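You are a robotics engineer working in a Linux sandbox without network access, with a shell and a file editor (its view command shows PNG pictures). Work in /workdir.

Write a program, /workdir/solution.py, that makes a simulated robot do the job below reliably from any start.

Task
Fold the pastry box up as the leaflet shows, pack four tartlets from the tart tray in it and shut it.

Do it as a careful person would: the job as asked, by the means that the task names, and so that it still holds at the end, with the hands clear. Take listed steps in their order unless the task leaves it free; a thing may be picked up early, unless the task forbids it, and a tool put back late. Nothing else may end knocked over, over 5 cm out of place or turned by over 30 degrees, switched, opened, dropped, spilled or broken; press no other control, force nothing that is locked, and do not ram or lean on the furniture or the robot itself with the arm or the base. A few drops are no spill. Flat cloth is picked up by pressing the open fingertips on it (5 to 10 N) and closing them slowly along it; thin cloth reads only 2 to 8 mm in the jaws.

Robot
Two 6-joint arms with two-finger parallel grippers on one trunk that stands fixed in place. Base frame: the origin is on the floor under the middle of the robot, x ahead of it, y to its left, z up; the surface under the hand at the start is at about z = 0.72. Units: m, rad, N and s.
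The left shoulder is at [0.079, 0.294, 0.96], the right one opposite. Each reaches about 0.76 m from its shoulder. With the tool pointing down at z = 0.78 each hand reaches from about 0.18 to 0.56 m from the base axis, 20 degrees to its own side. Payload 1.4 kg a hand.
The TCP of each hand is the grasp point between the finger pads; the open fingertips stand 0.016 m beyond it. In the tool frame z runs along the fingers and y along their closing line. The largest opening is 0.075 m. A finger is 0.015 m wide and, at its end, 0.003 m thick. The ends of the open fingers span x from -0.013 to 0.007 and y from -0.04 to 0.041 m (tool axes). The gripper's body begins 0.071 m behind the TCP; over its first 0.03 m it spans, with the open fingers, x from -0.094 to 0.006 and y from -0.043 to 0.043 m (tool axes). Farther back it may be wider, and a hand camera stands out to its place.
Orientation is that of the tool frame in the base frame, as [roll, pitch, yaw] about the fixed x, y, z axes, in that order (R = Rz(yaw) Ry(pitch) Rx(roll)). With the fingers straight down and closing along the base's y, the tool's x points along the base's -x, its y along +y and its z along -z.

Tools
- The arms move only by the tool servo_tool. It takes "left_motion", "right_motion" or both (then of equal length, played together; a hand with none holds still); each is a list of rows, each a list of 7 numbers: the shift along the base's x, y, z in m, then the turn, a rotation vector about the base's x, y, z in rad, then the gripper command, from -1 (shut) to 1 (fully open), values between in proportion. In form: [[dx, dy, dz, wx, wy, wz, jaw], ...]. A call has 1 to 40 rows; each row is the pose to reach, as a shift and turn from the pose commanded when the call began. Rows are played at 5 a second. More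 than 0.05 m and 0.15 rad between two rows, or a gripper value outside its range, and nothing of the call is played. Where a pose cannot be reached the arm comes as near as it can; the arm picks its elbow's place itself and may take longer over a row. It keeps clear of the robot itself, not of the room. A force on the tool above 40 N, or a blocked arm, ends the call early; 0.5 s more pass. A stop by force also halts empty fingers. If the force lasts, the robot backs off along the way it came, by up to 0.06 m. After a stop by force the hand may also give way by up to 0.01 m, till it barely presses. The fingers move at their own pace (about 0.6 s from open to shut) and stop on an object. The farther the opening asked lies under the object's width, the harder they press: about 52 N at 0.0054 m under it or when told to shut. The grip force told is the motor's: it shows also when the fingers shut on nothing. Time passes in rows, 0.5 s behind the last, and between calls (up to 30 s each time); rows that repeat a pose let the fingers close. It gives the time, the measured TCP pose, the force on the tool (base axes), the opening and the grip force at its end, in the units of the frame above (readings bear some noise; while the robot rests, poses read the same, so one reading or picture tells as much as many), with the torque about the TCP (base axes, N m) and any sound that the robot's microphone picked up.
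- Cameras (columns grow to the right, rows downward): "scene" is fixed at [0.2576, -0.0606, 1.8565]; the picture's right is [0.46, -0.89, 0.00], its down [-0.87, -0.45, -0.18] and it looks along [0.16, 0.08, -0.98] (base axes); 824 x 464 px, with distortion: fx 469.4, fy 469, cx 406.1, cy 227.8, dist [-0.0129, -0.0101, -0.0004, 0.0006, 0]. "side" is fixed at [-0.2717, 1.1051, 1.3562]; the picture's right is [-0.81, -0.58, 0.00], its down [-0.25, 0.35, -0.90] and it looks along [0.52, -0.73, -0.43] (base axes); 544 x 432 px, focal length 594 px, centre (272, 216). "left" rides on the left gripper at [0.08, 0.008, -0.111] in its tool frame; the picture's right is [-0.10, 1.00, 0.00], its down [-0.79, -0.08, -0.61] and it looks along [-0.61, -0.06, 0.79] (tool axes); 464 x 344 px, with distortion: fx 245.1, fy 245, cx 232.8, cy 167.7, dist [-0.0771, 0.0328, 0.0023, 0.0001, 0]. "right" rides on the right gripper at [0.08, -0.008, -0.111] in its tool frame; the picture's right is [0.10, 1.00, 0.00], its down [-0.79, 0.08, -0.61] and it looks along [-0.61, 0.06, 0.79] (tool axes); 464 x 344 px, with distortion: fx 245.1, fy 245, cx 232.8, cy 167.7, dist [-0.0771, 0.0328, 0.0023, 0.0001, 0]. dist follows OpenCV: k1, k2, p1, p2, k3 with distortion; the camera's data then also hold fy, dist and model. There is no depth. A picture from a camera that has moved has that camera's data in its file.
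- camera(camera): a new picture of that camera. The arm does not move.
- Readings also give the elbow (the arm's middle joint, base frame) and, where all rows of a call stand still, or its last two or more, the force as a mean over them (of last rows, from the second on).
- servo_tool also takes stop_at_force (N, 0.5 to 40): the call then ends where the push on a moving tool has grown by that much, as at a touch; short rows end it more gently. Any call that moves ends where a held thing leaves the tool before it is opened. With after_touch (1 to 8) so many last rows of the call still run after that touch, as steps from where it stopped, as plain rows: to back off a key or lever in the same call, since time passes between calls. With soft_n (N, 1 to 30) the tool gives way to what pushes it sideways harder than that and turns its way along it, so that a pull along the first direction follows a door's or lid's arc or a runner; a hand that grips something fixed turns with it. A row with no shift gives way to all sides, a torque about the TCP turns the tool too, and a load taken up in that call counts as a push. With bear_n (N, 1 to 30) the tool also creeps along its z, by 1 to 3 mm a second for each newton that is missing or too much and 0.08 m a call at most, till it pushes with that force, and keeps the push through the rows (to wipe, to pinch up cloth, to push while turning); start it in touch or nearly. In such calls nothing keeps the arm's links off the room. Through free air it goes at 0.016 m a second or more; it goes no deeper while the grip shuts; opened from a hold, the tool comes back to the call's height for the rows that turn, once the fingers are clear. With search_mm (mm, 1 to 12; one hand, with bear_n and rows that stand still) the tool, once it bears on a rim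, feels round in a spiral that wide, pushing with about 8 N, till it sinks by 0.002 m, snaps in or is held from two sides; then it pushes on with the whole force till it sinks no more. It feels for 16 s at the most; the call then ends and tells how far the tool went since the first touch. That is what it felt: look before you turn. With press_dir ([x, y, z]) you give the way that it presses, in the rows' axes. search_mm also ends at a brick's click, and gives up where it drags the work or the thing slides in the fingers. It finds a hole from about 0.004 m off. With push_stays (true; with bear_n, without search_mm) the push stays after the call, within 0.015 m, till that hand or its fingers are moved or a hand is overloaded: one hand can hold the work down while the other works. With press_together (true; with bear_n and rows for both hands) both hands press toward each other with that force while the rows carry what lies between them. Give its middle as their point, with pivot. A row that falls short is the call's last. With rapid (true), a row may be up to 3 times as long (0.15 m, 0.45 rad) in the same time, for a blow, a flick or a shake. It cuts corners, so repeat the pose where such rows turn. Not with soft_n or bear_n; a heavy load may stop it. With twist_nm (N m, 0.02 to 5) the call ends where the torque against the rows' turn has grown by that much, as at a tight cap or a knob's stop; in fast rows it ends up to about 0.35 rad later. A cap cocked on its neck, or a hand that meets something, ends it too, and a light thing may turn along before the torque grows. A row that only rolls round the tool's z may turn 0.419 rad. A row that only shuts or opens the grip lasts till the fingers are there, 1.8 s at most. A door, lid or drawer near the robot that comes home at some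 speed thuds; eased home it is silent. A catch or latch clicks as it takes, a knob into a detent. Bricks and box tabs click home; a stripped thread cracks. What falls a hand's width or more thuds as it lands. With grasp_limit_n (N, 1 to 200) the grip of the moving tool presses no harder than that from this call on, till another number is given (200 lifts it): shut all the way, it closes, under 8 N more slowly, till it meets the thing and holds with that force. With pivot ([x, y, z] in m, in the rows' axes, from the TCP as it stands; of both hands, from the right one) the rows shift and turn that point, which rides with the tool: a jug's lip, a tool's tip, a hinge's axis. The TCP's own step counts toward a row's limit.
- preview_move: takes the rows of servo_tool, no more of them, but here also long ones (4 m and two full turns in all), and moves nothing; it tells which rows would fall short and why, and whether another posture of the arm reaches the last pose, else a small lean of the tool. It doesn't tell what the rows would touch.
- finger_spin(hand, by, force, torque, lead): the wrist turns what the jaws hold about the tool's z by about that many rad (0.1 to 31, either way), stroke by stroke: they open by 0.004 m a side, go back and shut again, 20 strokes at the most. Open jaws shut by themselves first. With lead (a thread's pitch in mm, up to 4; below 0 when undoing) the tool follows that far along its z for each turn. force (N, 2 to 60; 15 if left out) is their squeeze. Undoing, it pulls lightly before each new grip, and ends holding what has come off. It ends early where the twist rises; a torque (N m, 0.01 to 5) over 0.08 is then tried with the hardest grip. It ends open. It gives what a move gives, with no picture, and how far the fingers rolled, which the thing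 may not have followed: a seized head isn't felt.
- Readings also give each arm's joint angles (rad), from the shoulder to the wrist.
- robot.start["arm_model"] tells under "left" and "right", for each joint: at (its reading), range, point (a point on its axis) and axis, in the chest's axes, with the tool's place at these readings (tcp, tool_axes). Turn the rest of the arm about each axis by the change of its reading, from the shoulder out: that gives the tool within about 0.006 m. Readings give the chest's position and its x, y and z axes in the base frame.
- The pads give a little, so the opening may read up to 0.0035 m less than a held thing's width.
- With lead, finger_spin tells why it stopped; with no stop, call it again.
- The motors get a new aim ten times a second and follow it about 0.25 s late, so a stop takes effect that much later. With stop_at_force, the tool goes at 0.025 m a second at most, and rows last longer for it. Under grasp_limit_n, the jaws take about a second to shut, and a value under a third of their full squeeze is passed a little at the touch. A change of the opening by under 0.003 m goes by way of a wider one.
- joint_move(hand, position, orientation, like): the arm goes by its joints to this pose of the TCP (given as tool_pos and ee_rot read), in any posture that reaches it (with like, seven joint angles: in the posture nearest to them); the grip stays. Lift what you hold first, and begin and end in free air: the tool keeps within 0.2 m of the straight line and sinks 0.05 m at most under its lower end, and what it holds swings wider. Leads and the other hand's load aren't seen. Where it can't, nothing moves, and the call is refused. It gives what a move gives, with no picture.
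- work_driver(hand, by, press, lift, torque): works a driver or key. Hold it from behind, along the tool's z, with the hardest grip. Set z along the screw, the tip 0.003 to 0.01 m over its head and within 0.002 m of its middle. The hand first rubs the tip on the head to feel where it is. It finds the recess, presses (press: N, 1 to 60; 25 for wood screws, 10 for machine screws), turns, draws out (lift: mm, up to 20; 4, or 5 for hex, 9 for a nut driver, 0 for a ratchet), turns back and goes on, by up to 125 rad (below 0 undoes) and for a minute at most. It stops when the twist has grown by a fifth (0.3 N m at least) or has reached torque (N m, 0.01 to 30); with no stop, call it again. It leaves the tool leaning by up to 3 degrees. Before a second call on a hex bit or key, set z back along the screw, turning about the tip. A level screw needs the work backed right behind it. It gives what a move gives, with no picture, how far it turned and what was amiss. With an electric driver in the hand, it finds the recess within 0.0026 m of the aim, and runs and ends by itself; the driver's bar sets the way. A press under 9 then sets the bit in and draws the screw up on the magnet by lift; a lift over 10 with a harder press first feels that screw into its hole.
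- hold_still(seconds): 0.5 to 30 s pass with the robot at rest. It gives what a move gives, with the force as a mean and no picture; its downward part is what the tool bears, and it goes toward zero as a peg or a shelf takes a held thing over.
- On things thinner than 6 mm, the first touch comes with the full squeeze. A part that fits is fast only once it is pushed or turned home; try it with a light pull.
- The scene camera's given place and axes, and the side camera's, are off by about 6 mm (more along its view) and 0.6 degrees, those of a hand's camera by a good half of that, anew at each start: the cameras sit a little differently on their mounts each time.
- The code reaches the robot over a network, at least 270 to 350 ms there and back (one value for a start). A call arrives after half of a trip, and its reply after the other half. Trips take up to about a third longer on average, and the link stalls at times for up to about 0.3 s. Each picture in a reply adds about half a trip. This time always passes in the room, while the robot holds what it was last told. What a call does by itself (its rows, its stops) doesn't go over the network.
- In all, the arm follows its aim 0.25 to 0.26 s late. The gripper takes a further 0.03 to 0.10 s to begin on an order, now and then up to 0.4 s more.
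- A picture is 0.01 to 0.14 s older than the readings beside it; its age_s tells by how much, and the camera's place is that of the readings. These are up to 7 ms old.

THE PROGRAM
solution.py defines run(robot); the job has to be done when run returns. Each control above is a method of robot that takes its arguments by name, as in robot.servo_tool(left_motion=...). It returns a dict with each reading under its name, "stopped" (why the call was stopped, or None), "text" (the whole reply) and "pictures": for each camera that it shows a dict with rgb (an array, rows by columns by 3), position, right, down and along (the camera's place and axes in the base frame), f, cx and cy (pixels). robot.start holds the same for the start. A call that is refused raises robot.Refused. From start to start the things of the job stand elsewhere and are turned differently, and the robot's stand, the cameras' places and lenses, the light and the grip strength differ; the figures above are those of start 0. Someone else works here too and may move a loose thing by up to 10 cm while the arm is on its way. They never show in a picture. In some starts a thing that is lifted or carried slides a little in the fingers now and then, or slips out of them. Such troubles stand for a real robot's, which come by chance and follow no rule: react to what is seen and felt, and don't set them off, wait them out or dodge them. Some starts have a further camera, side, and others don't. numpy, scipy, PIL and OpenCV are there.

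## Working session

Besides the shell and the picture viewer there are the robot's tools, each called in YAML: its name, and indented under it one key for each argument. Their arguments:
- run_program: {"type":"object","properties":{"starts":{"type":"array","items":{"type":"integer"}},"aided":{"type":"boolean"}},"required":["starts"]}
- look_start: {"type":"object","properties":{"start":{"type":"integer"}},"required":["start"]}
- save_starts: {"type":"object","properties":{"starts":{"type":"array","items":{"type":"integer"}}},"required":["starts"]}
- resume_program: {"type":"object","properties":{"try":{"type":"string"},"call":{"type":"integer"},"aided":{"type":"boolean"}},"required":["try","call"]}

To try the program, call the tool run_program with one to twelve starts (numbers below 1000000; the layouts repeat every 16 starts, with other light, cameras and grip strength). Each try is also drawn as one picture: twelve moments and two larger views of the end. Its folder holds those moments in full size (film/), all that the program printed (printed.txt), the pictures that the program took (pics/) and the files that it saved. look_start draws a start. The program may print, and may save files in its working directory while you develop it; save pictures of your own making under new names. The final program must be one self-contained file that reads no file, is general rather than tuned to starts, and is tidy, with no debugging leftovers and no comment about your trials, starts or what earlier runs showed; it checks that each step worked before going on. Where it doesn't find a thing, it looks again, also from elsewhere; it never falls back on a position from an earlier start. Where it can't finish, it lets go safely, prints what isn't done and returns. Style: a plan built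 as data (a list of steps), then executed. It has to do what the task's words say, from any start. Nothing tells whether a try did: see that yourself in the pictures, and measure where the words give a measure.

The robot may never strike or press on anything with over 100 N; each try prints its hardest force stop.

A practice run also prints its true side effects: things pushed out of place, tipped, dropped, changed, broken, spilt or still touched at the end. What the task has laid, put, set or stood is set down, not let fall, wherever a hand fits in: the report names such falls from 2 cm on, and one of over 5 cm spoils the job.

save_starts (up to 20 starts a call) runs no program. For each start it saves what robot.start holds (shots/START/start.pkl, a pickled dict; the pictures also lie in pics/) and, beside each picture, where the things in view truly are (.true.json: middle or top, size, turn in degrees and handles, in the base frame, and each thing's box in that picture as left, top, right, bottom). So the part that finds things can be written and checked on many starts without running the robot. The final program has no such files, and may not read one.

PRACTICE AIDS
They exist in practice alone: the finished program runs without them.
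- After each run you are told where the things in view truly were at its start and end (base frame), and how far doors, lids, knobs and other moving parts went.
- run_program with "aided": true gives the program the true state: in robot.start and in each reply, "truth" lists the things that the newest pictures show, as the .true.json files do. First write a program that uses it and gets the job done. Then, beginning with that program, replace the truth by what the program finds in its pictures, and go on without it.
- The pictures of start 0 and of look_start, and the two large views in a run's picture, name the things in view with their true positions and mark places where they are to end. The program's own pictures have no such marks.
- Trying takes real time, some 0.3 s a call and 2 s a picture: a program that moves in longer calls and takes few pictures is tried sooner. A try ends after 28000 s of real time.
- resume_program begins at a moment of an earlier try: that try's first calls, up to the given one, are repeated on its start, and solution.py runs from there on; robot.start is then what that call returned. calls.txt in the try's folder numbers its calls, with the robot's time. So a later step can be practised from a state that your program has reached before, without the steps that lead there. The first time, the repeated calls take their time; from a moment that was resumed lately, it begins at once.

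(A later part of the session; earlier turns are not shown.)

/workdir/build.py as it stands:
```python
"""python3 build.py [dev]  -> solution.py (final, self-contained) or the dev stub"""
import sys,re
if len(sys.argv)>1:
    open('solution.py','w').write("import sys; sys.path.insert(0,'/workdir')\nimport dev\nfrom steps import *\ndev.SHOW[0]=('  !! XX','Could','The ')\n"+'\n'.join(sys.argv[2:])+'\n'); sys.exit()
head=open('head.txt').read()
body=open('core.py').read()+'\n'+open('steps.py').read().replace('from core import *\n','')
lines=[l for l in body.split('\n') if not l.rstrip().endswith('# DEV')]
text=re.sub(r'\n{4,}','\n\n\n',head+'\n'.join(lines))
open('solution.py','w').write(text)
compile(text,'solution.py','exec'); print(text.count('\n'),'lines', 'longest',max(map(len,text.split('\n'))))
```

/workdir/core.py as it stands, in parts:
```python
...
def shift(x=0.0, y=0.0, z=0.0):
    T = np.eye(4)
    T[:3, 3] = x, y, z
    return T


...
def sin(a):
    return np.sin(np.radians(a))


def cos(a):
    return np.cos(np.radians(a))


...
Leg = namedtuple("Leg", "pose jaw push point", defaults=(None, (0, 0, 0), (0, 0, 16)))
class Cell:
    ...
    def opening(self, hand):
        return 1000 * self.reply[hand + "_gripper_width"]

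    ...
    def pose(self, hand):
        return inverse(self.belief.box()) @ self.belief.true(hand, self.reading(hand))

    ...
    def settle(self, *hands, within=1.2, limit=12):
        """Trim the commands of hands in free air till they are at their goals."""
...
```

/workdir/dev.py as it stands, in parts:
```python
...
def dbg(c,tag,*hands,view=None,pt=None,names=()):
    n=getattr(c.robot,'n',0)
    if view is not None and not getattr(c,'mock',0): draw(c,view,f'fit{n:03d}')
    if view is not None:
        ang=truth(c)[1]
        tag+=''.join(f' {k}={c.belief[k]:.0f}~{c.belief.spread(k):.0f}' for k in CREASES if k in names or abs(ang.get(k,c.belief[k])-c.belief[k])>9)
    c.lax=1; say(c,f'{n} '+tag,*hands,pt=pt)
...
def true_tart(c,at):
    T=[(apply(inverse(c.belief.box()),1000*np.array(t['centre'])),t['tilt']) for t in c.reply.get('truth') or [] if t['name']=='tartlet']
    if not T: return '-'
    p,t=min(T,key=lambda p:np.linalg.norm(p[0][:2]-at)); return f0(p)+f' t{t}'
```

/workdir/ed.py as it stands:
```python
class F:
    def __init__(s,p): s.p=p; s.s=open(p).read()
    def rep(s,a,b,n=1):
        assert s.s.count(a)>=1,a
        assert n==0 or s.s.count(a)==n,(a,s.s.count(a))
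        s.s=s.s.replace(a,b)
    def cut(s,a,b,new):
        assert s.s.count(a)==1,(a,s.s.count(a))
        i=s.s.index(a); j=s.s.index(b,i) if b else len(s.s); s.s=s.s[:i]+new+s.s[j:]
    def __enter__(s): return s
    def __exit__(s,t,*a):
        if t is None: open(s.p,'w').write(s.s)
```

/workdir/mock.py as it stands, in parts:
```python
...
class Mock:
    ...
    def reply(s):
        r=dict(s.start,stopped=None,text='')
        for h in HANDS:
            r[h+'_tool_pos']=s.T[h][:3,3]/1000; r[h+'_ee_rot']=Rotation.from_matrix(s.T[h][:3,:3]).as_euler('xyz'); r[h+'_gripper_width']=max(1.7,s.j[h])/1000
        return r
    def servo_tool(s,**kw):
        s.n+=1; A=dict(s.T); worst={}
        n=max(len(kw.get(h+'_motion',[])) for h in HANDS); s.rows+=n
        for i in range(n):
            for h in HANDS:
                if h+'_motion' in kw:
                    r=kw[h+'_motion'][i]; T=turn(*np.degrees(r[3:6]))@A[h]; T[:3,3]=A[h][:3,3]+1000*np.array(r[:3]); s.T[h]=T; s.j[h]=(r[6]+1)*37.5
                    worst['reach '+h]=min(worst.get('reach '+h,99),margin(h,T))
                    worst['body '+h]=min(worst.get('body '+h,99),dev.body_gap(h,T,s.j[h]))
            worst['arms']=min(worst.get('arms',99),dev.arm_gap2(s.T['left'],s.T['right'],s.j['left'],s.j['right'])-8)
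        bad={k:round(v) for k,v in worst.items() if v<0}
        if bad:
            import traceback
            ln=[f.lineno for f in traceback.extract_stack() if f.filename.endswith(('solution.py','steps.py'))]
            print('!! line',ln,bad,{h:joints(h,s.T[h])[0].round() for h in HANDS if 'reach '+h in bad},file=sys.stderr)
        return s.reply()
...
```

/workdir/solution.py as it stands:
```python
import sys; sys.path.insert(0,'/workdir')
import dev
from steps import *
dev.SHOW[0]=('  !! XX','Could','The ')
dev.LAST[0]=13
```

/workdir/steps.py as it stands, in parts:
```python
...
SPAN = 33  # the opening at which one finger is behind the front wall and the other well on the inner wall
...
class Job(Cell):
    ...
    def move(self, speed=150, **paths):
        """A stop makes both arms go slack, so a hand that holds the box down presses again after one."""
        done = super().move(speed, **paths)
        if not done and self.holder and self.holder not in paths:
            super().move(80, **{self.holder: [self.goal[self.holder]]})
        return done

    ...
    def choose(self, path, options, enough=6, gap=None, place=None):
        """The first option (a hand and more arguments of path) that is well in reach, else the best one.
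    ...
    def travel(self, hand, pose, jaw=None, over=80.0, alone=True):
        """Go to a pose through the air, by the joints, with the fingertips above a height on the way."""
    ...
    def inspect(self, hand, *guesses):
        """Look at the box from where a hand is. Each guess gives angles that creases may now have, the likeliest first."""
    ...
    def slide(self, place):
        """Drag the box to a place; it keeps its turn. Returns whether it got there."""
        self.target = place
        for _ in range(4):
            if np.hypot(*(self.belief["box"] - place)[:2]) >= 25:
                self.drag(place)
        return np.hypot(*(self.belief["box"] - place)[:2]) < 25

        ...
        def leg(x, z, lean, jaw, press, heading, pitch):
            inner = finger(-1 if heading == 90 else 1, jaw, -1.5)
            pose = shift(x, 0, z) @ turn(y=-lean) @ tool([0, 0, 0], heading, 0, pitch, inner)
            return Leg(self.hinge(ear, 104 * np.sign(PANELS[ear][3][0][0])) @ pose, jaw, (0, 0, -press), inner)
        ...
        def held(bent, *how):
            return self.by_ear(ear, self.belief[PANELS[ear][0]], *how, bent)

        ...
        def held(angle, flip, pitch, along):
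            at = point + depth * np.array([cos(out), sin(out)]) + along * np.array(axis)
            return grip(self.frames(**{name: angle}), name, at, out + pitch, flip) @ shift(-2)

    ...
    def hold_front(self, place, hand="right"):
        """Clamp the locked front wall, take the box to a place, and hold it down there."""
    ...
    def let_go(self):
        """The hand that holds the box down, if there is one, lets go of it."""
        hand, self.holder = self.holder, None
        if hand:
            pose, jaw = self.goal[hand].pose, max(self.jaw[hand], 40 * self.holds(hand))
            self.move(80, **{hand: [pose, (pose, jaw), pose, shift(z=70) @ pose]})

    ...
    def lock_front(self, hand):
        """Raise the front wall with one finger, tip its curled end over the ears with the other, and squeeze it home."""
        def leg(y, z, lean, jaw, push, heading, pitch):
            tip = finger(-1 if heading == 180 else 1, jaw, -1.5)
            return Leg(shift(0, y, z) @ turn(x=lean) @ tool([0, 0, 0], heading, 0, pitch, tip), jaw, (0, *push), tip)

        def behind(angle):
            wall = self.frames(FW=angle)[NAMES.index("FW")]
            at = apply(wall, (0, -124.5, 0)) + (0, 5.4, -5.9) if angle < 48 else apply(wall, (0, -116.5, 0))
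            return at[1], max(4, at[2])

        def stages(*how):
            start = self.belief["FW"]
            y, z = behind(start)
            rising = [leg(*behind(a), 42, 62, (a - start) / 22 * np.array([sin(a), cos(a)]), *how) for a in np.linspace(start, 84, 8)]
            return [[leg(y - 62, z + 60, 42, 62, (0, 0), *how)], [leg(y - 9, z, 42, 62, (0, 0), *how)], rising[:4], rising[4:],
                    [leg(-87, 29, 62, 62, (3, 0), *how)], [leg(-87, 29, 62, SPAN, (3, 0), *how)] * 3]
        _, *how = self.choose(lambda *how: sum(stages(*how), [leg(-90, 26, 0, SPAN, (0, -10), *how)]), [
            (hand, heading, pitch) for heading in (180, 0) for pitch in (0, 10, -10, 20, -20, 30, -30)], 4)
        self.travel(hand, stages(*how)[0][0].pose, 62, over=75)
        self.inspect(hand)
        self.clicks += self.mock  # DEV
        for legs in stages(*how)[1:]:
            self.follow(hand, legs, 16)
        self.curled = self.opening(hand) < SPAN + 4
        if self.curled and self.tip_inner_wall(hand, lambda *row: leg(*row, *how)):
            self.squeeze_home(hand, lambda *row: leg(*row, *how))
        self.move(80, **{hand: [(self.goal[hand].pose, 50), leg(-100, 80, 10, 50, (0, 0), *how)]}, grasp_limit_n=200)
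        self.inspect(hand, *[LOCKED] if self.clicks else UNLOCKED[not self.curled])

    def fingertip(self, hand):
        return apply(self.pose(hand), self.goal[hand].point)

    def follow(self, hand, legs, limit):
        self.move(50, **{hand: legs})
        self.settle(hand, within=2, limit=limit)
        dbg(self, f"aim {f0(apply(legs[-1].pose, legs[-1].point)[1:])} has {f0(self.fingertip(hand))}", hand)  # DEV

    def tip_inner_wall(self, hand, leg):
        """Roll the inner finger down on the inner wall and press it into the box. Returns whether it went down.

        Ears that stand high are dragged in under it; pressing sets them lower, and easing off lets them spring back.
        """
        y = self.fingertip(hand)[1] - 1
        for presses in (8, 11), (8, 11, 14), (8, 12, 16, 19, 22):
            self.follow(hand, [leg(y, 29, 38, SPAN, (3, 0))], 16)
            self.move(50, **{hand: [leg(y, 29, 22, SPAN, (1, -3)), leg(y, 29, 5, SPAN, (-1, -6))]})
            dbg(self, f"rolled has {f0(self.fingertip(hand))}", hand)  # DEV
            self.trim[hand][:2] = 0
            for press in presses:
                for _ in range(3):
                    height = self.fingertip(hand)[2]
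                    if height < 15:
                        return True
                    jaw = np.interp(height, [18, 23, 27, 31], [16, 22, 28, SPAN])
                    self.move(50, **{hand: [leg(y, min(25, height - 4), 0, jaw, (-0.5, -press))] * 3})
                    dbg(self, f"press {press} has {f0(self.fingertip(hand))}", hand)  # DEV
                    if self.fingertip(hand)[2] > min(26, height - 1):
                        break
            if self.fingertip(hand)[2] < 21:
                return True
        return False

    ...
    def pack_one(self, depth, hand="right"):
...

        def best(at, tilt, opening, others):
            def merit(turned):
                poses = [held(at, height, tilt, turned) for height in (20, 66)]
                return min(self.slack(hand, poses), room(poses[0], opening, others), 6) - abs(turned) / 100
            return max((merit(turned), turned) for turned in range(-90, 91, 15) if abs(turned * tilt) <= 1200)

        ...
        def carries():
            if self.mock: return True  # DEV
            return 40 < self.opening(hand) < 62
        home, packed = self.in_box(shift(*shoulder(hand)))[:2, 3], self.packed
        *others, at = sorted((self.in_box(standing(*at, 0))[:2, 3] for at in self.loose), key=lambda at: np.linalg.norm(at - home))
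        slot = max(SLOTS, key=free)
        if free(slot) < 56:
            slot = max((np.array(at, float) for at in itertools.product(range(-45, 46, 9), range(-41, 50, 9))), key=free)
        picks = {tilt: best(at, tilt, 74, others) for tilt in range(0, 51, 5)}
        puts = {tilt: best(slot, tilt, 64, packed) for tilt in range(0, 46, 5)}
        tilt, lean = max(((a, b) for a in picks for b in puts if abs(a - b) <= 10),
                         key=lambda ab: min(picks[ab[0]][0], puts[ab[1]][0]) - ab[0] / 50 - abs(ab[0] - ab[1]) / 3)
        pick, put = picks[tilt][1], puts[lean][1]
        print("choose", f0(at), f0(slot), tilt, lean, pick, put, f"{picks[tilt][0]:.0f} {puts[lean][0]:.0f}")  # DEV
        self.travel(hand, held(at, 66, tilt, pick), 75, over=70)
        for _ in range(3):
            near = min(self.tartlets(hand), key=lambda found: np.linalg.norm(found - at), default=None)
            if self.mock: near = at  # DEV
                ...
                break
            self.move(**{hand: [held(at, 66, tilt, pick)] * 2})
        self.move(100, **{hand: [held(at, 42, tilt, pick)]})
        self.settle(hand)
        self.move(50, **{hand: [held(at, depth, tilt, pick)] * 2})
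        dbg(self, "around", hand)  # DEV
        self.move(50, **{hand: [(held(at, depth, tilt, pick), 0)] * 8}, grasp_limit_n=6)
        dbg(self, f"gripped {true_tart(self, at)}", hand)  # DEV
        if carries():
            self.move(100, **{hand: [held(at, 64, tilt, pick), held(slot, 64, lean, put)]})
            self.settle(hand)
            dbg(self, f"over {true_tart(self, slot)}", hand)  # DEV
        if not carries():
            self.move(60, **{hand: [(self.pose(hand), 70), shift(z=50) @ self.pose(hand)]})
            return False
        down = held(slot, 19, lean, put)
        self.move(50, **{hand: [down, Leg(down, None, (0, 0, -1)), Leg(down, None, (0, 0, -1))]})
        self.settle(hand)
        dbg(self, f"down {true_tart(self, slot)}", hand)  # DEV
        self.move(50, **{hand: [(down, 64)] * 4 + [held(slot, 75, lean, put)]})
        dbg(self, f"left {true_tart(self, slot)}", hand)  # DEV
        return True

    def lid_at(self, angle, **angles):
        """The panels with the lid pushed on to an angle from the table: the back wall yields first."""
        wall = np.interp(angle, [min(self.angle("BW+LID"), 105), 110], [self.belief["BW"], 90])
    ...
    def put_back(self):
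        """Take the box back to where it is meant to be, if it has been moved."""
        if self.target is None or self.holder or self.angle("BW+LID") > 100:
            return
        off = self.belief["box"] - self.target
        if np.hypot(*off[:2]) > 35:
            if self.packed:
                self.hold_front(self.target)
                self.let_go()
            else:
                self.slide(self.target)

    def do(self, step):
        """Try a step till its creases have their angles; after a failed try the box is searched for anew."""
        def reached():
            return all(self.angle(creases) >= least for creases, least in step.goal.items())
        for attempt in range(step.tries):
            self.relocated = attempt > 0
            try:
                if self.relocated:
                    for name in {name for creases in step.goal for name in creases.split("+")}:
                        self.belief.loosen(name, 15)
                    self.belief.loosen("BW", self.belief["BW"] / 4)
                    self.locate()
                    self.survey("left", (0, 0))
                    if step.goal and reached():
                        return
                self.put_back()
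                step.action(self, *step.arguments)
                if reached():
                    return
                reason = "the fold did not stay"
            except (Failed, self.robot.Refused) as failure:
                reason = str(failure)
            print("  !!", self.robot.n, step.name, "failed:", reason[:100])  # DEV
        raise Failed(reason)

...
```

```bash
cd /workdir; cp steps.py old/steps_v16.py; cat > p12.py <<'E'
from ed import F
with F('steps.py') as f:
    f.cut('        def stages(*how):\n            start = self.belief["FW"]', '        self.curled = self.opening(hand) < SPAN + 4',
'''        def stages(*how):
            start = self.belief["FW"]
            y, z = behind(start)
            rising = [leg(*behind(a), 42, 62, min(3.5, (a - start) / 12) * np.array([sin(a), cos(a)]), *how)
                      for a in np.linspace(start, 83, 8)]
            return [[leg(y - 62, z + 60, 42, 62, (0, 0), *how)], [leg(y - 9, z, 42, 62, (0, 0), *how)],
                    rising[:4], rising[4:5], rising[5:6], rising[6:],
                    [leg(-90, 29, 62, 62, (3, 0), *how)], [leg(-89.5, 29, 62, SPAN, (3, 0), *how)] * 3]
        _, *how = self.choose(lambda *how: sum(stages(*how), [leg(-90, 26, 0, SPAN, (0, -10), *how)]), [
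            (hand, heading, pitch) for heading in (180, 0) for pitch in (0, 10, -10, 20, -20, 30, -30)], 4)
        self.travel(hand, stages(*how)[0][0].pose, 62, over=75)
        self.inspect(hand)
        self.clicks += self.mock  # DEV
        _, near, *rising, over, closing = stages(*how)
        self.follow(hand, near, 7)
        for legs in rising:
            self.follow(hand, legs, 16)
        self.trim[hand] *= 0
        self.follow(hand, over, 10)
        self.follow(hand, closing, 10)
''')
    f.rep('''        self.move(80, **{hand: [(self.goal[hand].pose, 50), leg(-100, 80, 10, 50, (0, 0), *how)]}, grasp_limit_n=200)''',
          '''        eased = self.goal[hand].pose
        self.move(80, **{hand: [eased, (eased, 50), leg(-100, 80, 10, 50, (0, 0), *how)]}, grasp_limit_n=200)''')
    f.rep('''        Ears that stand high are dragged in under it; pressing sets them lower, and easing off lets them spring back.
        """
        y = self.fingertip(hand)[1] - 1
        for presses in (8, 11), (8, 11, 14), (8, 12, 16, 19, 22):
            self.follow(hand, [leg(y, 29, 38, SPAN, (3, 0))], 16)
''','''        Ears that stand high are dragged in under it; pressing sets them lower, and easing off lets them spring back.
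        The front wall must not lean in meanwhile, as that levers the ears in too.
        """
        for y, presses in (-89, (8, 11)), (-89, (8, 11, 14)), (-91, (8, 12, 16)), (-87.5, (8, 12, 16)), (-90, (8, 12, 16, 19, 22)):
            self.follow(hand, [leg(y, 29, 38, SPAN, (3, 0))], 12)
''')
    # carrying tartlets
    f.rep('''                poses = [held(at, height, tilt, turned) for height in (20, 66)]''',
          '''                poses = [held(at, height, tilt, turned) for height in (20, top)]''')
    f.rep('def best(at, tilt, opening, others):', 'def best(at, top, tilt, opening, others):')
    f.rep('best(at, tilt, 74, others)', 'best(at, 68, tilt, 74, others)')
    f.rep('best(slot, tilt, 64, packed)', 'best(slot, 76, tilt, 64, packed)')
    f.cut('''        if carries():
            self.move(100, **{hand: [held(at, 64, tilt, pick)''', '''        self.move(50, **{hand: [(down, 64)] * 4''',
'''        down = held(slot, 19, lean, put)
        for speed, legs in ((100, [held(at, 72, tilt, pick), held(slot, 80, lean, put)]),
                            (50, [down] + [Leg(down, None, (0, 0, -1))] * 2)):
            if carries() and self.move(speed, **{hand: legs}):
                self.settle(hand)
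            dbg(self, f"over {true_tart(self, slot)}", hand)  # DEV
        if not carries():
            self.move(60, **{hand: [(self.pose(hand), 60), shift(z=50) @ self.pose(hand)]})
            return False
''')
    f.cut('''        off = self.belief["box"] - self.target''', '''    def do(self, step):''',
'''        off = self.belief["box"] - self.target
        if self.clicks and (np.hypot(*off[:2]) > 35 or abs(off[2]) > 15):
            self.hold_front(self.target)
            self.let_go()
        elif np.hypot(*off[:2]) > 35:
            self.slide(self.target)

''')
E
python3 p12.py; sed -n '/def pack_one/,/def lid_at/p' steps.py | tail -28; cat mock.py | head -60
```

```text
            if self.mock: near = at  # DEV
            if near is None or np.linalg.norm(near - at) > 45:
                return False
            dbg(self, f"tart {f0(near)} was {f0(at)} true {true_tart(self, near)}", hand, pt=PADS)  # DEV
            at, moved = near, np.linalg.norm(near - at)
            if moved < 12:
                break
            self.move(**{hand: [held(at, 66, tilt, pick)] * 2})
        self.move(100, **{hand: [held(at, 42, tilt, pick)]})
        self.settle(hand)
        self.move(50, **{hand: [held(at, depth, tilt, pick)] * 2})
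        dbg(self, "around", hand)  # DEV
        self.move(50, **{hand: [(held(at, depth, tilt, pick), 0)] * 8}, grasp_limit_n=6)
        dbg(self, f"gripped {true_tart(self, at)}", hand)  # DEV
        down = held(slot, 19, lean, put)
        for speed, legs in ((100, [held(at, 72, tilt, pick), held(slot, 80, lean, put)]),
                            (50, [down] + [Leg(down, None, (0, 0, -1))] * 2)):
            if carries() and self.move(speed, **{hand: legs}):
                self.settle(hand)
            dbg(self, f"over {true_tart(self, slot)}", hand)  # DEV
        if not carries():
            self.move(60, **{hand: [(self.pose(hand), 60), shift(z=50) @ self.pose(hand)]})
            return False
        self.move(50, **{hand: [(down, 64)] * 4 + [held(slot, 75, lean, put)]})
        dbg(self, f"left {true_tart(self, slot)}", hand)  # DEV
        return True

    def lid_at(self, angle, **angles):
# dry run of solution.py on a kinematic stand-in: python3 mock.py START
import sys,pickle,importlib,os,tempfile
sys.path.insert(0,'/workdir')
import dev
from core import *
import core
class Mock:
    class Refused(Exception): pass
    def __init__(s,n):
        s.start=pickle.load(open(f'/workdir/shots/{n}/start.pkl','rb'))
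        import json,glob
        s.start['truth']=json.load(open(glob.glob(f'/workdir/shots/{n}/pics/*scene*.true.json')[0]))['things']
        s.scene=s.start['pictures']['scene']['rgb']; s.tarts=[1000*np.array(t['centre'][:2]) for t in s.start['truth'] if t['name']=='tartlet']
        c=Cell(s); s.T=dict(c.aim); s.m=c.mounts; s.j={h:75 for h in HANDS}; s.n=0; s.rows=0
    def reply(s):
        r=dict(s.start,stopped=None,text='')
        for h in HANDS:
            r[h+'_tool_pos']=s.T[h][:3,3]/1000; r[h+'_ee_rot']=Rotation.from_matrix(s.T[h][:3,:3]).as_euler('xyz'); r[h+'_gripper_width']=max(1.7,s.j[h])/1000
        return r
    def servo_tool(s,**kw):
        s.n+=1; A=dict(s.T); worst={}
        n=max(len(kw.get(h+'_motion',[])) for h in HANDS); s.rows+=n
        for i in range(n):
            for h in HANDS:
                if h+'_motion' in kw:
                    r=kw[h+'_motion'][i]; T=turn(*np.degrees(r[3:6]))@A[h]; T[:3,3]=A[h][:3,3]+1000*np.array(r[:3]); s.T[h]=T; s.j[h]=(r[6]+1)*37.5
                    worst['reach '+h]=min(worst.get('reach '+h,99),margin(h,T))
                    worst['body '+h]=min(worst.get('body '+h,99),dev.body_gap(h,T,s.j[h]))
            worst['arms']=min(worst.get('arms',99),dev.arm_gap2(s.T['left'],s.T['right'],s.j['left'],s.j['right'])-8)
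        bad={k:round(v) for k,v in worst.items() if v<0}
        if bad:
            import traceback
            ln=[f.lineno for f in traceback.extract_stack() if f.filename.endswith(('solution.py','steps.py'))]
            print('!! line',ln,bad,{h:joints(h,s.T[h])[0].round() for h in HANDS if 'reach '+h in bad},file=sys.stderr)
        return s.reply()
    def hold_still(s,**k): return s.reply()
    def preview_move(s,**k): return dict(text='')
    def camera(s,camera):
        p=dict(s.start['pictures'].get(camera,s.start['pictures']['scene']))
        if camera=='scene': p['rgb']=s.scene
        if camera in HANDS:
            T=s.T[camera]@s.m[camera]; p.update(position=T[:3,3]/1000,right=T[:3,0],down=T[:3,1],along=T[:3,2],rgb=p['rgb']*0+1)
        return dict(pictures={camera:p},stopped=None,text='')
def patch(n):
    import steps
    LAY={0:(358,-16,554,-133),1:(326,-127,542,-51),2:(342,-47,564,-100),3:(451,-241,658,-338),4:(346,-205,570,-160),5:(315,-308,476,-146),6:(422,-109,649,-132),7:(299,-287,521,-337),8:(406,-102,632,-132),9:(468,-257,689,-198),10:(454,-104,607,-273),11:(310,-375,473,-216),12:(394,-118,622,-139),13:(490,-259,717,-235),14:(450,-59,657,-154),15:(387,-247,613,-278)}
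    steps.Job.tartlets=lambda c,cam:[c.in_box(standing(*p,0))[:2,3] for p in np.linspace(LAY[int(n)][:2],LAY[int(n)][2:],4)]
    core.Belief.see_box=lambda *a,**k:0.0
    core.Belief.find_box=lambda s,v:(0,s)
    core.Belief.see_fingers=lambda *a:True
if __name__=='__main__':
    import solution,io,contextlib; dev.SHOW[0]=None
    for n in sys.argv[1:]:
        patch(n)
        os.chdir(tempfile.mkdtemp()); m=Mock(int(n))
        buf=io.StringIO()
        with contextlib.redirect_stdout(buf): solution.run(m)
        print('\n'.join(l.split(' | ')[0] for l in buf.getvalue().split('\n') if 'choose' in l or '==' in l or '!!' in l or 'Could' in l))
        print('start',n,'calls',m.n,'rows',m.rows)
```

```bash
cd /workdir; cat > p13.py <<'E'
from ed import F
with F('steps.py') as f:
    f.rep('''            if carries() and self.move(speed, **{hand: legs}):
                self.settle(hand)
''','''            if carries():
                self.move(speed, **{hand: legs})
            if carries():
                self.settle(hand)
''')
    f.rep('''            return 40 < self.opening(hand) < 62
''','''            return 40 < self.opening(hand) < 62 and "left the tool" not in str(self.reply["stopped"])
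''')
E
python3 p13.py; python3 build.py dev; nproc; (for n in 9 13; do timeout 170 python3 mock.py $n > m_$n.txt 2>&1 & done; wait); tail -n 28 m_9.txt; grep '!!' m_13.txt; tail -n 14 m_13.txt
```

```text
2
choose left 125 20 0 -15 1 slack 5
choose left 194 30 -73 slack 20
choose right 180 10 slack 8
== step 13 roll_front [] call 216 t0
choose left 72 RS 1 0 0 slack 8
== step 14 tip_over ['BW'] call 228 t0
choose right -25 -15 1 slack 8
choose left 100 15 0 0 0 296 90 -1 slack 4
== step 15 raise_lid [] call 246 t0
choose left 135 0 20 25 98 259 90 -1 slack 4
choose left 150 0 0 0 98 259 45 1 slack 4
== step 16 fold_wing ['RW'] call 265 t0
choose left 124 0 0 0 -98 259 135 -1 slack 2
choose left 150 0 10 20 -98 259 105 1 slack 4
== step 17 fold_wing ['LW'] call 288 t0
choose left 104 0 0 -10 0 299 110 -1 slack 4
== step 18 fold_tuck [] call 298 t0
== step 19 bring_to_tray [] call 304 t0
choose right 20 slack 25
choose 304 -278 33 37 45 45 0 15 3 3
== step 20 pack [4] call 316 t0
choose right 180 45 0 slack 7
choose left 180 0 slack 10
choose right 180 10 slack 14
choose left 90 -26 0 slack 8
choose right 10 slack 14
== step 21 shut [] call 368 t0
start 9 calls 259 rows 2027
!! line [1141, 1087, 874, 912, 147, 67] {'reach right': -7} {'right': array([ 6., 70., 44., 18., 90., -0.])}
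!! line [1141, 1087, 874, 933, 67] {'reach right': 0} {'right': array([ 46.,  43.,  93.,  -3., 103., -13.])}
!! line [1141, 1087, 1049, 1033, 67] {'arms': -17} {}
!! line [1141, 1087, 1049, 1033, 67] {'arms': -18} {}
!! line [1141, 1087, 1049, 1036, 67] {'arms': -18} {}
!! line [1141, 1087, 1049, 1036, 67] {'arms': -10} {}
!! line [1141, 1087, 1049, 1036, 67] {'arms': -10} {}
!! line [1141, 1087, 1049, 1033, 67] {'arms': -2} {}
== step 17 fold_wing ['LW'] call 310 t0
choose left 104 0 0 -10 0 299 110 -1 slack 4
== step 18 fold_tuck [] call 320 t0
== step 19 bring_to_tray [] call 326 t0
choose right 20 slack 25
choose 332 -315 33 37 45 45 0 15 -0 3
== step 20 pack [4] call 338 t0
choose right 180 45 0 slack 7
choose left 180 0 slack 10
choose right 180 10 slack 14
choose left 90 -26 0 slack 8
choose right 10 slack 14
== step 21 shut [] call 390 t0
start 13 calls 277 rows 2120
```

run_program:
  starts: [80,81,83,84,86,88,89,91,92,93,94,95]
  aided: true

```text
start 80: the program ran to its end; ended at 964 s after 415 calls; force stops 0; side effects: none; picture: runs/105_start80/film.png
truly, at the start (base frame, m): pastry box middle [0.398, 0.245, 0.721], turned 11.0 degrees; tartlet middle [0.358, -0.016, 0.733], turned -123.0 degrees; pastry box inside top [0.397, 0.246, 0.723], turned 11.0 degrees; tartlet middle [0.554, -0.133, 0.733], turned -54.0 degrees; tartlet middle [0.427, -0.051, 0.733], turned -100.0 degrees; tartlet middle [0.486, -0.098, 0.733], turned -77.0 degrees; pastry box left side middle [0.299, 0.226, 0.721], turned to 0.0 degrees (shut 90.0, open 0.0); pastry box left front ear middle [0.32, 0.122, 0.721], turned to 0.0 degrees (shut 90.0, open 0.0); pastry box front wall middle [0.418, 0.141, 0.721], turned to -0.0 degrees (shut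 90.0, open 0.0); pastry box wall top middle [0.422, 0.12, 0.721], turned to 0.0 degrees (shut 90.0, open 0.0); pump valve middle [0.32, -0.407, 0.73], turned -90.0 degrees; pastry box inner wall middle [0.426, 0.099, 0.721], turned to 0.0 degrees (shut 90.0, open 0.0); pastry box left back ear middle [0.28, 0.328, 0.721], turned to 0.0 degrees (shut 90.0, open 0.0); pastry box back wall middle [0.378, 0.348, 0.721], turned to -0.0 degrees (shut 90.0, open 0.0); pastry box right side middle [0.496, 0.264, 0.721], turned to 0.0 degrees (shut 90.0, open 0.0); seal ring middle [0.395, -0.407, 0.724], turned -90.0 degrees
truly, at the end (base frame, m): pastry box middle [0.392, 0.176, 0.721], turned 6.0 degrees; tartlet middle [0.357, -0.024, 0.733], turned -121.0 degrees; pastry box inside top [0.392, 0.178, 0.723], turned 6.0 degrees; tartlet middle [0.556, -0.136, 0.733], turned -52.0 degrees; tartlet middle [0.426, -0.057, 0.733], turned -98.0 degrees; tartlet middle [0.487, -0.103, 0.733], turned -75.0 degrees; pastry box lid flap middle [0.369, 0.414, 0.873], turned to -1.2 degrees (shut 90.0, open 0.0); pastry box left lid wing middle [0.285, 0.34, 0.806], turned to 0.3 degrees (shut 90.0, open 0.0); pump valve middle [0.32, -0.407, 0.73], turned -90.0 degrees; pastry box lid middle [0.375, 0.347, 0.804], turned to 4.8 degrees (shut 90.0, open 0.0); push bar middle [0.302, -0.65, 0.732], turned -90.0 degrees; seal ring middle [0.395, -0.482, 0.724], turned -90.0 degrees; seal ring middle [0.395, -0.407, 0.724], turned -90.0 degrees; pastry box right lid wing middle [0.453, 0.347, 0.816], turned to 89.2 degrees (shut 90.0, open 0.0); pump barrel middle [0.48, -0.407, 0.755], turned -90.0 degrees; jam filler base middle [0.459, -0.65, 0.753], turned -90.0 degrees
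truly, parts that move: pastry box left side turns from 90 (shut) to 0 (open) degrees: 0 at the start, -0.3 to 135.9 on the way, 88.6 at the end; pastry box left front ear turns from 90 (shut) to 0 (open) degrees: 0 at the start, -2.2 to 157.1 on the way, 89.4 at the end; pastry box front wall turns from 90 (shut) to 0 (open) degrees: -0 at the start, -0 to 93.3 on the way, 89.2 at the end; pastry box wall top turns from 90 (shut) to 0 (open) degrees: 0 at the start, -0.1 to 101.4 on the way, 84.4 at the end; pastry box inner wall turns from 90 (shut) to 0 (open) degrees: 0 at the start, -0.1 to 110.4 on the way, 94.5 at the end; pastry box left back ear turns from 90 (shut) to 0 (open) degrees: 0 at the start, -1.4 to 166.4 on the way, 85.8 at the end; pastry box back wall turns from 90 (shut) to 0 (open) degrees: -0 at the start, -2.8 to 68.8 on the way, 40.9 at the end; pastry box right side turns from 90 (shut) to 0 (open) degrees: 0 at the start, -0.4 to 145.8 on the way, 89.2 at the end
Could not fold the left wing in: the left hand did not get to its place. Not done: fold the left wing in; fold the lid's flap in; bring the box to the tray; pack four tartlets; shut the lid.

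start 81: the program ran to its end; ended at 1171 s after 523 calls; force stops 0; side effects: none; picture: runs/105_start81/film.png
truly, at the start (base frame, m): pastry box middle [0.283, 0.138, 0.721], turned 21.0 degrees; tartlet middle [0.472, -0.081, 0.733], turned -27.0 degrees; pastry box inside top [0.282, 0.14, 0.723], turned 21.0 degrees; tartlet middle [0.542, -0.051, 0.733], turned -4.0 degrees; tartlet middle [0.326, -0.127, 0.733], turned -73.0 degrees; tartlet middle [0.397, -0.096, 0.733], turned -50.0 degrees; pump valve middle [0.22, -0.457, 0.73], turned -90.0 degrees; pastry box right side middle [0.377, 0.174, 0.721], turned to 0.0 degrees (shut 90.0, open 0.0); seal ring middle [0.295, -0.457, 0.724], turned -90.0 degrees; pump barrel middle [0.38, -0.457, 0.755], turned -90.0 degrees; pastry box right back ear middle [0.339, 0.271, 0.721], turned to 0.0 degrees (shut 90.0, open 0.0); seal ring middle [0.295, -0.532, 0.724], turned -90.0 degrees; hopper lid middle [0.31, -0.357, 0.736], turned -90.0 degrees; pastry box back wall middle [0.246, 0.237, 0.721], turned to -0.0 degrees (shut 90.0, open 0.0); pastry box right front ear middle [0.414, 0.074, 0.721], turned to 0.0 degrees (shut 90.0, open 0.0); pastry box front wall middle [0.32, 0.04, 0.721], turned to -0.0 degrees (shut 90.0, open 0.0)
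truly, at the end (base frame, m): pastry box middle [0.39, 0.059, 0.721], turned -1.0 degrees; tartlet middle [0.424, 0.097, 0.732], turned 1.0 degrees; pastry box inside top [0.39, 0.061, 0.723], turned -1.0 degrees; tartlet middle [0.361, 0.095, 0.732], turned -32.0 degrees; seal ring middle [0.295, -0.532, 0.724], turned -90.0 degrees; pump valve middle [0.22, -0.457, 0.73], turned -90.0 degrees; seal ring middle [0.295, -0.457, 0.724], turned -90.0 degrees; pump barrel middle [0.38, -0.457, 0.755], turned -90.0 degrees; hopper lid middle [0.31, -0.357, 0.736], turned -90.0 degrees; push bar middle [0.202, -0.7, 0.732], turned -90.0 degrees; piston middle [0.455, -0.532, 0.769], turned -90.0 degrees; piston middle [0.455, -0.457, 0.769], turned -90.0 degrees; jam filler base middle [0.359, -0.7, 0.753], turned -90.0 degrees; dishcloth middle [0.265, 0.802, 0.725]; pastry box back wall middle [0.392, 0.147, 0.74], turned to 86.1 degrees (shut 90.0, open 0.0)
truly, parts that move: pastry box right side turns from 90 (shut) to 0 (open) degrees: 0 at the start, -2.7 to 146.8 on the way, 91.2 at the end; pastry box right back ear turns from 90 (shut) to 0 (open) degrees: 0 at the start, -27.2 to 157.8 on the way, 89.3 at the end; pastry box back wall turns from 90 (shut) to 0 (open) degrees: -0 at the start, -5.9 to 90.7 on the way, 86.1 at the end; pastry box right front ear turns from 90 (shut) to 0 (open) degrees: 0 at the start, -25.6 to 148.6 on the way, 89.5 at the end; pastry box front wall turns from 90 (shut) to 0 (open) degrees: -0 at the start, -0 to 91.5 on the way, 89.2 at the end; pastry box lid flap turns from 90 (shut) to 0 (open) degrees: 0 at the start, -7.8 to 106.1 on the way, 83.6 at the end; pastry box right lid wing turns from 90 (shut) to 0 (open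) degrees: 0 at the start, -1.2 to 149.6 on the way, 88.6 at the end; pastry box lid turns from 90 (shut) to 0 (open) degrees: 0 at the start, -0.8 to 95.6 on the way, 95.6 at the end

start 83: the program ran to its end; ended at 1180 s after 511 calls; force stops 0; side effects: none; picture: runs/105_start83/film.png
truly, at the start (base frame, m): pastry box middle [0.447, 0.081, 0.721], turned 16.0 degrees; tartlet middle [0.523, -0.269, 0.733], turned -94.0 degrees; pastry box inside top [0.446, 0.083, 0.723], turned 16.0 degrees; tartlet middle [0.658, -0.338, 0.733], turned -48.0 degrees; tartlet middle [0.451, -0.241, 0.733], turned -117.0 degrees; tartlet middle [0.587, -0.31, 0.733], turned -71.0 degrees; pastry box left side middle [0.35, 0.054, 0.721], turned to 0.0 degrees (shut 90.0, open 0.0); pastry box left back ear middle [0.323, 0.155, 0.721], turned to 0.0 degrees (shut 90.0, open 0.0); pastry box left front ear middle [0.379, -0.048, 0.721], turned to 0.0 degrees (shut 90.0, open 0.0); pastry box back wall middle [0.418, 0.182, 0.721], turned to -0.0 degrees (shut 90.0, open 0.0); pastry box left lid wing middle [0.303, 0.257, 0.721], turned to 0.0 degrees (shut 90.0, open 0.0); pastry box front wall middle [0.475, -0.02, 0.721], turned to -0.0 degrees (shut 90.0, open 0.0); pastry box inner wall middle [0.487, -0.062, 0.721], turned to 0.0 degrees (shut 90.0, open 0.0); pastry box wall top middle [0.481, -0.041, 0.721], turned to 0.0 degrees (shut 90.0, open 0.0); tart tray middle [0.555, -0.29, 0.724], turned -117.0 degrees; pastry box lid middle [0.391, 0.279, 0.721], turned to 0.0 degrees (shut 90.0, open 0.0)
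truly, at the end (base frame, m): pastry box middle [0.383, 0.067, 0.721], turned -1.0 degrees; tartlet middle [0.415, 0.104, 0.732], turned 4.0 degrees; pastry box inside top [0.383, 0.068, 0.723], turned -1.0 degrees; tartlet middle [0.346, 0.105, 0.732], turned -46.0 degrees; tartlet middle [0.414, 0.034, 0.732], turned 35.0 degrees; tartlet middle [0.348, 0.038, 0.732], turned -74.0 degrees; pump valve middle [0.37, -0.607, 0.73], turned -90.0 degrees; dishcloth middle [0.415, 0.652, 0.725]; hopper lid middle [0.46, -0.507, 0.736], turned -90.0 degrees; seal ring middle [0.445, -0.607, 0.724], turned -90.0 degrees; seal ring middle [0.445, -0.682, 0.724], turned -90.0 degrees; pump barrel middle [0.53, -0.607, 0.755], turned -90.0 degrees; push bar middle [0.352, -0.85, 0.732], turned -90.0 degrees; pastry box left back ear middle [0.323, 0.151, 0.74], turned to 89.7 degrees (shut 90.0, open 0.0); cocoa bowl middle [0.432, 0.84, 0.747], turned -90.0 degrees; piston middle [0.605, -0.607, 0.769], turned -90.0 degrees
truly, parts that move: pastry box left side turns from 90 (shut) to 0 (open) degrees: 0 at the start, -0.3 to 137.3 on the way, 89.6 at the end; pastry box left back ear turns from 90 (shut) to 0 (open) degrees: 0 at the start, -4.1 to 153.2 on the way, 89.7 at the end; pastry box left front ear turns from 90 (shut) to 0 (open) degrees: 0 at the start, -4 to 144.3 on the way, 89.5 at the end; pastry box back wall turns from 90 (shut) to 0 (open) degrees: -0 at the start, -4.3 to 90.7 on the way, 86.2 at the end; pastry box left lid wing turns from 90 (shut) to 0 (open) degrees: 0 at the start, 0 to 148 on the way, 87.7 at the end; pastry box front wall turns from 90 (shut) to 0 (open) degrees: -0 at the start, -0 to 93.2 on the way, 89.3 at the end; pastry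 box inner wall turns from 90 (shut) to 0 (open) degrees: 0 at the start, 0 to 110.8 on the way, 98 at the end; pastry box wall top turns from 90 (shut) to 0 (open) degrees: 0 at the start, 0 to 97.5 on the way, 80.7 at the end

start 84: the program ran to its end; ended at 1207 s after 531 calls; force stops 0; side effects: none; picture: runs/105_start84/film.png
truly, at the start (base frame, m): pastry box middle [0.38, 0.09, 0.721], turned 29.0 degrees; tartlet middle [0.57, -0.16, 0.733], turned 99.0 degrees; pastry box inside top [0.379, 0.092, 0.723], turned 29.0 degrees; tartlet middle [0.496, -0.181, 0.733], turned 122.0 degrees; tartlet middle [0.42, -0.185, 0.733], turned 145.0 degrees; tartlet middle [0.346, -0.205, 0.733], turned 168.0 degrees; pastry box left side middle [0.293, 0.041, 0.721], turned to 0.0 degrees (shut 90.0, open 0.0); pastry box back wall middle [0.328, 0.182, 0.721], turned to -0.0 degrees (shut 90.0, open 0.0); pastry box left back ear middle [0.242, 0.133, 0.721], turned to 0.0 degrees (shut 90.0, open 0.0); tart tray middle [0.458, -0.183, 0.724], turned 99.0 degrees; pastry box front wall middle [0.431, -0.001, 0.721], turned to -0.0 degrees (shut 90.0, open 0.0); pastry box left front ear middle [0.345, -0.051, 0.721], turned to 0.0 degrees (shut 90.0, open 0.0); pastry box right side middle [0.467, 0.139, 0.721], turned to 0.0 degrees (shut 90.0, open 0.0); pastry box wall top middle [0.442, -0.02, 0.721], turned to 0.0 degrees (shut 90.0, open 0.0); pastry box right back ear middle [0.416, 0.23, 0.721], turned to 0.0 degrees (shut 90.0, open 0.0); pastry box inner wall middle [0.453, -0.039, 0.721], turned to 0.0 degrees (shut 90.0, open 0.0)
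truly, at the end (base frame, m): pastry box middle [0.382, 0.056, 0.721], turned -1.0 degrees; tartlet middle [0.417, 0.093, 0.732], turned 117.0 degrees; pastry box inside top [0.382, 0.058, 0.723], turned -1.0 degrees; tartlet middle [0.35, 0.093, 0.732], turned 131.0 degrees; tartlet middle [0.417, 0.025, 0.732], turned 171.0 degrees; tartlet middle [0.351, 0.028, 0.732], turned -161.0 degrees; pump valve middle [0.27, -0.507, 0.73], turned -90.0 degrees; seal ring middle [0.345, -0.507, 0.724], turned -90.0 degrees; seal ring middle [0.345, -0.582, 0.724], turned -90.0 degrees; pump barrel middle [0.43, -0.507, 0.755], turned -90.0 degrees; hopper lid middle [0.36, -0.407, 0.736], turned -90.0 degrees; push bar middle [0.252, -0.75, 0.732], turned -90.0 degrees; dishcloth middle [0.315, 0.752, 0.725]; piston middle [0.505, -0.507, 0.769], turned -90.0 degrees; piston middle [0.505, -0.582, 0.769], turned -90.0 degrees; jam filler base middle [0.409, -0.75, 0.753], turned -90.0 degrees
truly, parts that move: pastry box left side turns from 90 (shut) to 0 (open) degrees: 0 at the start, -0.6 to 139.5 on the way, 89.5 at the end; pastry box back wall turns from 90 (shut) to 0 (open) degrees: -0 at the start, -4.2 to 90.7 on the way, 86.3 at the end; pastry box left back ear turns from 90 (shut) to 0 (open) degrees: 0 at the start, -9.1 to 151.6 on the way, 89.6 at the end; pastry box front wall turns from 90 (shut) to 0 (open) degrees: -0 at the start, -0 to 92.2 on the way, 89.2 at the end; pastry box left front ear turns from 90 (shut) to 0 (open) degrees: 0 at the start, -7.2 to 149.1 on the way, 89.4 at the end; pastry box right side turns from 90 (shut) to 0 (open) degrees: 0 at the start, -2 to 144.7 on the way, 89.6 at the end; pastry box wall top turns from 90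 (shut) to 0 (open) degrees: 0 at the start, 0 to 105.1 on the way, 84.1 at the end; pastry box right back ear turns from 90 (shut) to 0 (open) degrees: 0 at the start, -21.9 to 156.7 on the way, 89.2 at the end

start 86: the program ran to its end; ended at 1196 s after 527 calls; force stops 0; side effects: none; picture: runs/105_start86/film.png
truly, at the start (base frame, m): pastry box middle [0.465, 0.142, 0.721], turned -3.0 degrees; tartlet middle [0.422, -0.109, 0.733], turned -98.0 degrees; pastry box inside top [0.465, 0.144, 0.723], turned -3.0 degrees; tartlet middle [0.499, -0.111, 0.733], turned -75.0 degrees; tartlet middle [0.649, -0.132, 0.733], turned -29.0 degrees; tartlet middle [0.573, -0.13, 0.733], turned -52.0 degrees; pastry box left side middle [0.365, 0.148, 0.721], turned to 0.0 degrees (shut 90.0, open 0.0); pastry box left back ear middle [0.371, 0.252, 0.721], turned to 0.0 degrees (shut 90.0, open 0.0); pump valve middle [0.37, -0.507, 0.73], turned -90.0 degrees; pastry box back wall middle [0.47, 0.247, 0.721], turned to -0.0 degrees (shut 90.0, open 0.0); pastry box left front ear middle [0.359, 0.042, 0.721], turned to 0.0 degrees (shut 90.0, open 0.0); pastry box left lid wing middle [0.385, 0.355, 0.721], turned to 0.0 degrees (shut 90.0, open 0.0); pastry box front wall middle [0.459, 0.037, 0.721], turned to -0.0 degrees (shut 90.0, open 0.0); seal ring middle [0.445, -0.507, 0.724], turned -90.0 degrees; pastry box wall top middle [0.457, 0.015, 0.721], turned to 0.0 degrees (shut 90.0, open 0.0); pastry box lid middle [0.476, 0.347, 0.721], turned to 0.0 degrees (shut 90.0, open 0.0)
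truly, at the end (base frame, m): pastry box middle [0.392, 0.05, 0.721], turned -1.0 degrees; tartlet middle [0.432, 0.093, 0.732], turned -12.0 degrees; pastry box inside top [0.392, 0.052, 0.723], turned -1.0 degrees; tartlet middle [0.365, 0.092, 0.732], turned -50.0 degrees; tartlet middle [0.427, 0.017, 0.732], turned -100.0 degrees; tartlet middle [0.362, 0.02, 0.732], turned -92.0 degrees; pump valve middle [0.37, -0.507, 0.73], turned -90.0 degrees; seal ring middle [0.445, -0.507, 0.724], turned -90.0 degrees; seal ring middle [0.445, -0.582, 0.724], turned -90.0 degrees; push bar middle [0.352, -0.75, 0.732], turned -90.0 degrees; hopper lid middle [0.46, -0.407, 0.736], turned -90.0 degrees; dishcloth middle [0.415, 0.752, 0.725]; pump barrel middle [0.53, -0.507, 0.755], turned -90.0 degrees; jam filler base middle [0.509, -0.75, 0.753], turned -90.0 degrees; piston middle [0.605, -0.507, 0.769], turned -90.0 degrees; piston middle [0.605, -0.582, 0.769], turned -90.0 degrees
truly, parts that move: pastry box left side turns from 90 (shut) to 0 (open) degrees: 0 at the start, -1 to 135.8 on the way, 89.5 at the end; pastry box left back ear turns from 90 (shut) to 0 (open) degrees: 0 at the start, -1.1 to 153.1 on the way, 89.7 at the end; pastry box back wall turns from 90 (shut) to 0 (open) degrees: -0 at the start, -4.9 to 90.7 on the way, 86.3 at the end; pastry box left front ear turns from 90 (shut) to 0 (open) degrees: 0 at the start, -2.3 to 142.9 on the way, 89.4 at the end; pastry box left lid wing turns from 90 (shut) to 0 (open) degrees: 0 at the start, 0 to 149.5 on the way, 87.9 at the end; pastry box front wall turns from 90 (shut) to 0 (open) degrees: -0 at the start, -0 to 93 on the way, 89.2 at the end; pastry box wall top turns from 90 (shut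) to 0 (open) degrees: 0 at the start, 0 to 109.1 on the way, 84.7 at the end; pastry box lid turns from 90 (shut) to 0 (open) degrees: 0 at the start, -0.9 to 96 on the way, 96 at the end

start 88: the program ran to its end; ended at 1168 s after 521 calls; force stops 0; side effects: none; picture: runs/105_start88/film.png
truly, at the start (base frame, m): pastry box middle [0.493, 0.166, 0.721], turned 14.0 degrees; tartlet middle [0.482, -0.107, 0.733], turned -77.0 degrees; pastry box inside top [0.492, 0.167, 0.723], turned 14.0 degrees; tartlet middle [0.632, -0.132, 0.733], turned -31.0 degrees; tartlet middle [0.406, -0.102, 0.733], turned -100.0 degrees; tartlet middle [0.556, -0.128, 0.733], turned -54.0 degrees; pastry box left side middle [0.395, 0.142, 0.721], turned to 0.0 degrees (shut 90.0, open 0.0); pastry box left back ear middle [0.371, 0.244, 0.721], turned to 0.0 degrees (shut 90.0, open 0.0); pastry box left front ear middle [0.42, 0.039, 0.721], turned to 0.0 degrees (shut 90.0, open 0.0); tart tray middle [0.519, -0.117, 0.724], turned -100.0 degrees; pastry box back wall middle [0.468, 0.268, 0.721], turned to -0.0 degrees (shut 90.0, open 0.0); pastry box left lid wing middle [0.356, 0.347, 0.721], turned to 0.0 degrees (shut 90.0, open 0.0); pastry box front wall middle [0.517, 0.063, 0.721], turned to -0.0 degrees (shut 90.0, open 0.0); pastry box wall top middle [0.522, 0.042, 0.721], turned to 0.0 degrees (shut 90.0, open 0.0); pastry box inner wall middle [0.527, 0.021, 0.721], turned to 0.0 degrees (shut 90.0, open 0.0); pastry box lid middle [0.445, 0.365, 0.721], turned to 0.0 degrees (shut 90.0, open 0.0)
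truly, at the end (base frame, m): pastry box middle [0.375, 0.073, 0.721], turned 3.0 degrees; tartlet middle [0.406, 0.118, 0.732], turned 6.0 degrees; pastry box inside top [0.375, 0.075, 0.723], turned 3.0 degrees; tartlet middle [0.344, 0.109, 0.732], turned -46.0 degrees; tartlet middle [0.407, 0.047, 0.732], turned 39.0 degrees; tartlet middle [0.344, 0.041, 0.732], turned -76.0 degrees; pump valve middle [0.37, -0.507, 0.73], turned -90.0 degrees; seal ring middle [0.445, -0.507, 0.724], turned -90.0 degrees; seal ring middle [0.445, -0.582, 0.724], turned -90.0 degrees; hopper lid middle [0.46, -0.407, 0.736], turned -90.0 degrees; pump barrel middle [0.53, -0.507, 0.755], turned -90.0 degrees; push bar middle [0.352, -0.75, 0.732], turned -90.0 degrees; piston middle [0.605, -0.507, 0.769], turned -90.0 degrees; piston middle [0.605, -0.582, 0.769], turned -90.0 degrees; jam filler base middle [0.509, -0.75, 0.753], turned -90.0 degrees; pastry box left back ear middle [0.31, 0.153, 0.74], turned to 89.6 degrees (shut 90.0, open 0.0)
truly, parts that move: pastry box left side turns from 90 (shut) to 0 (open) degrees: 0 at the start, -1.4 to 136.8 on the way, 89.4 at the end; pastry box left back ear turns from 90 (shut) to 0 (open) degrees: 0 at the start, -3.1 to 156.8 on the way, 89.6 at the end; pastry box left front ear turns from 90 (shut) to 0 (open) degrees: 0 at the start, -3.3 to 140.6 on the way, 89.4 at the end; pastry box back wall turns from 90 (shut) to 0 (open) degrees: -0 at the start, -17.6 to 90.7 on the way, 86.2 at the end; pastry box left lid wing turns from 90 (shut) to 0 (open) degrees: 0 at the start, 0 to 149.1 on the way, 88.4 at the end; pastry box front wall turns from 90 (shut) to 0 (open) degrees: -0 at the start, -0 to 93.3 on the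 way, 89.2 at the end; pastry box wall top turns from 90 (shut) to 0 (open) degrees: 0 at the start, 0 to 103.6 on the way, 82.3 at the end; pastry box inner wall turns from 90 (shut) to 0 (open) degrees: 0 at the start, 0 to 110.7 on the way, 96.5 at the end

start 89: the program ran to its end; ended at 1353 s after 591 calls; force stops 0; side effects: none; picture: runs/105_start89/film.png
truly, at the start (base frame, m): pastry box middle [0.423, 0.003, 0.721], turned 8.0 degrees; tartlet middle [0.617, -0.223, 0.733], turned 126.0 degrees; pastry box inside top [0.423, 0.005, 0.723], turned 8.0 degrees; tartlet middle [0.541, -0.232, 0.733], turned 149.0 degrees; tartlet middle [0.689, -0.198, 0.733], turned 103.0 degrees; tartlet middle [0.468, -0.257, 0.733], turned 172.0 degrees; pastry box left back ear middle [0.31, 0.094, 0.721], turned to 0.0 degrees (shut 90.0, open 0.0); pastry box left side middle [0.324, -0.01, 0.721], turned to 0.0 degrees (shut 90.0, open 0.0); pastry box back wall middle [0.409, 0.108, 0.721], turned to -0.0 degrees (shut 90.0, open 0.0); pastry box left lid wing middle [0.305, 0.197, 0.721], turned to 0.0 degrees (shut 90.0, open 0.0); hopper lid middle [0.46, -0.507, 0.736], turned -90.0 degrees; pastry box lid middle [0.395, 0.207, 0.721], turned to 0.0 degrees (shut 90.0, open 0.0); pastry box left front ear middle [0.338, -0.115, 0.721], turned to 0.0 degrees (shut 90.0, open 0.0); pastry box right back ear middle [0.508, 0.12, 0.721], turned to 0.0 degrees (shut 90.0, open 0.0); pastry box front wall middle [0.437, -0.101, 0.721], turned to -0.0 degrees (shut 90.0, open 0.0); pastry box right side middle [0.522, 0.017, 0.721], turned to 0.0 degrees (shut 90.0, open 0.0)
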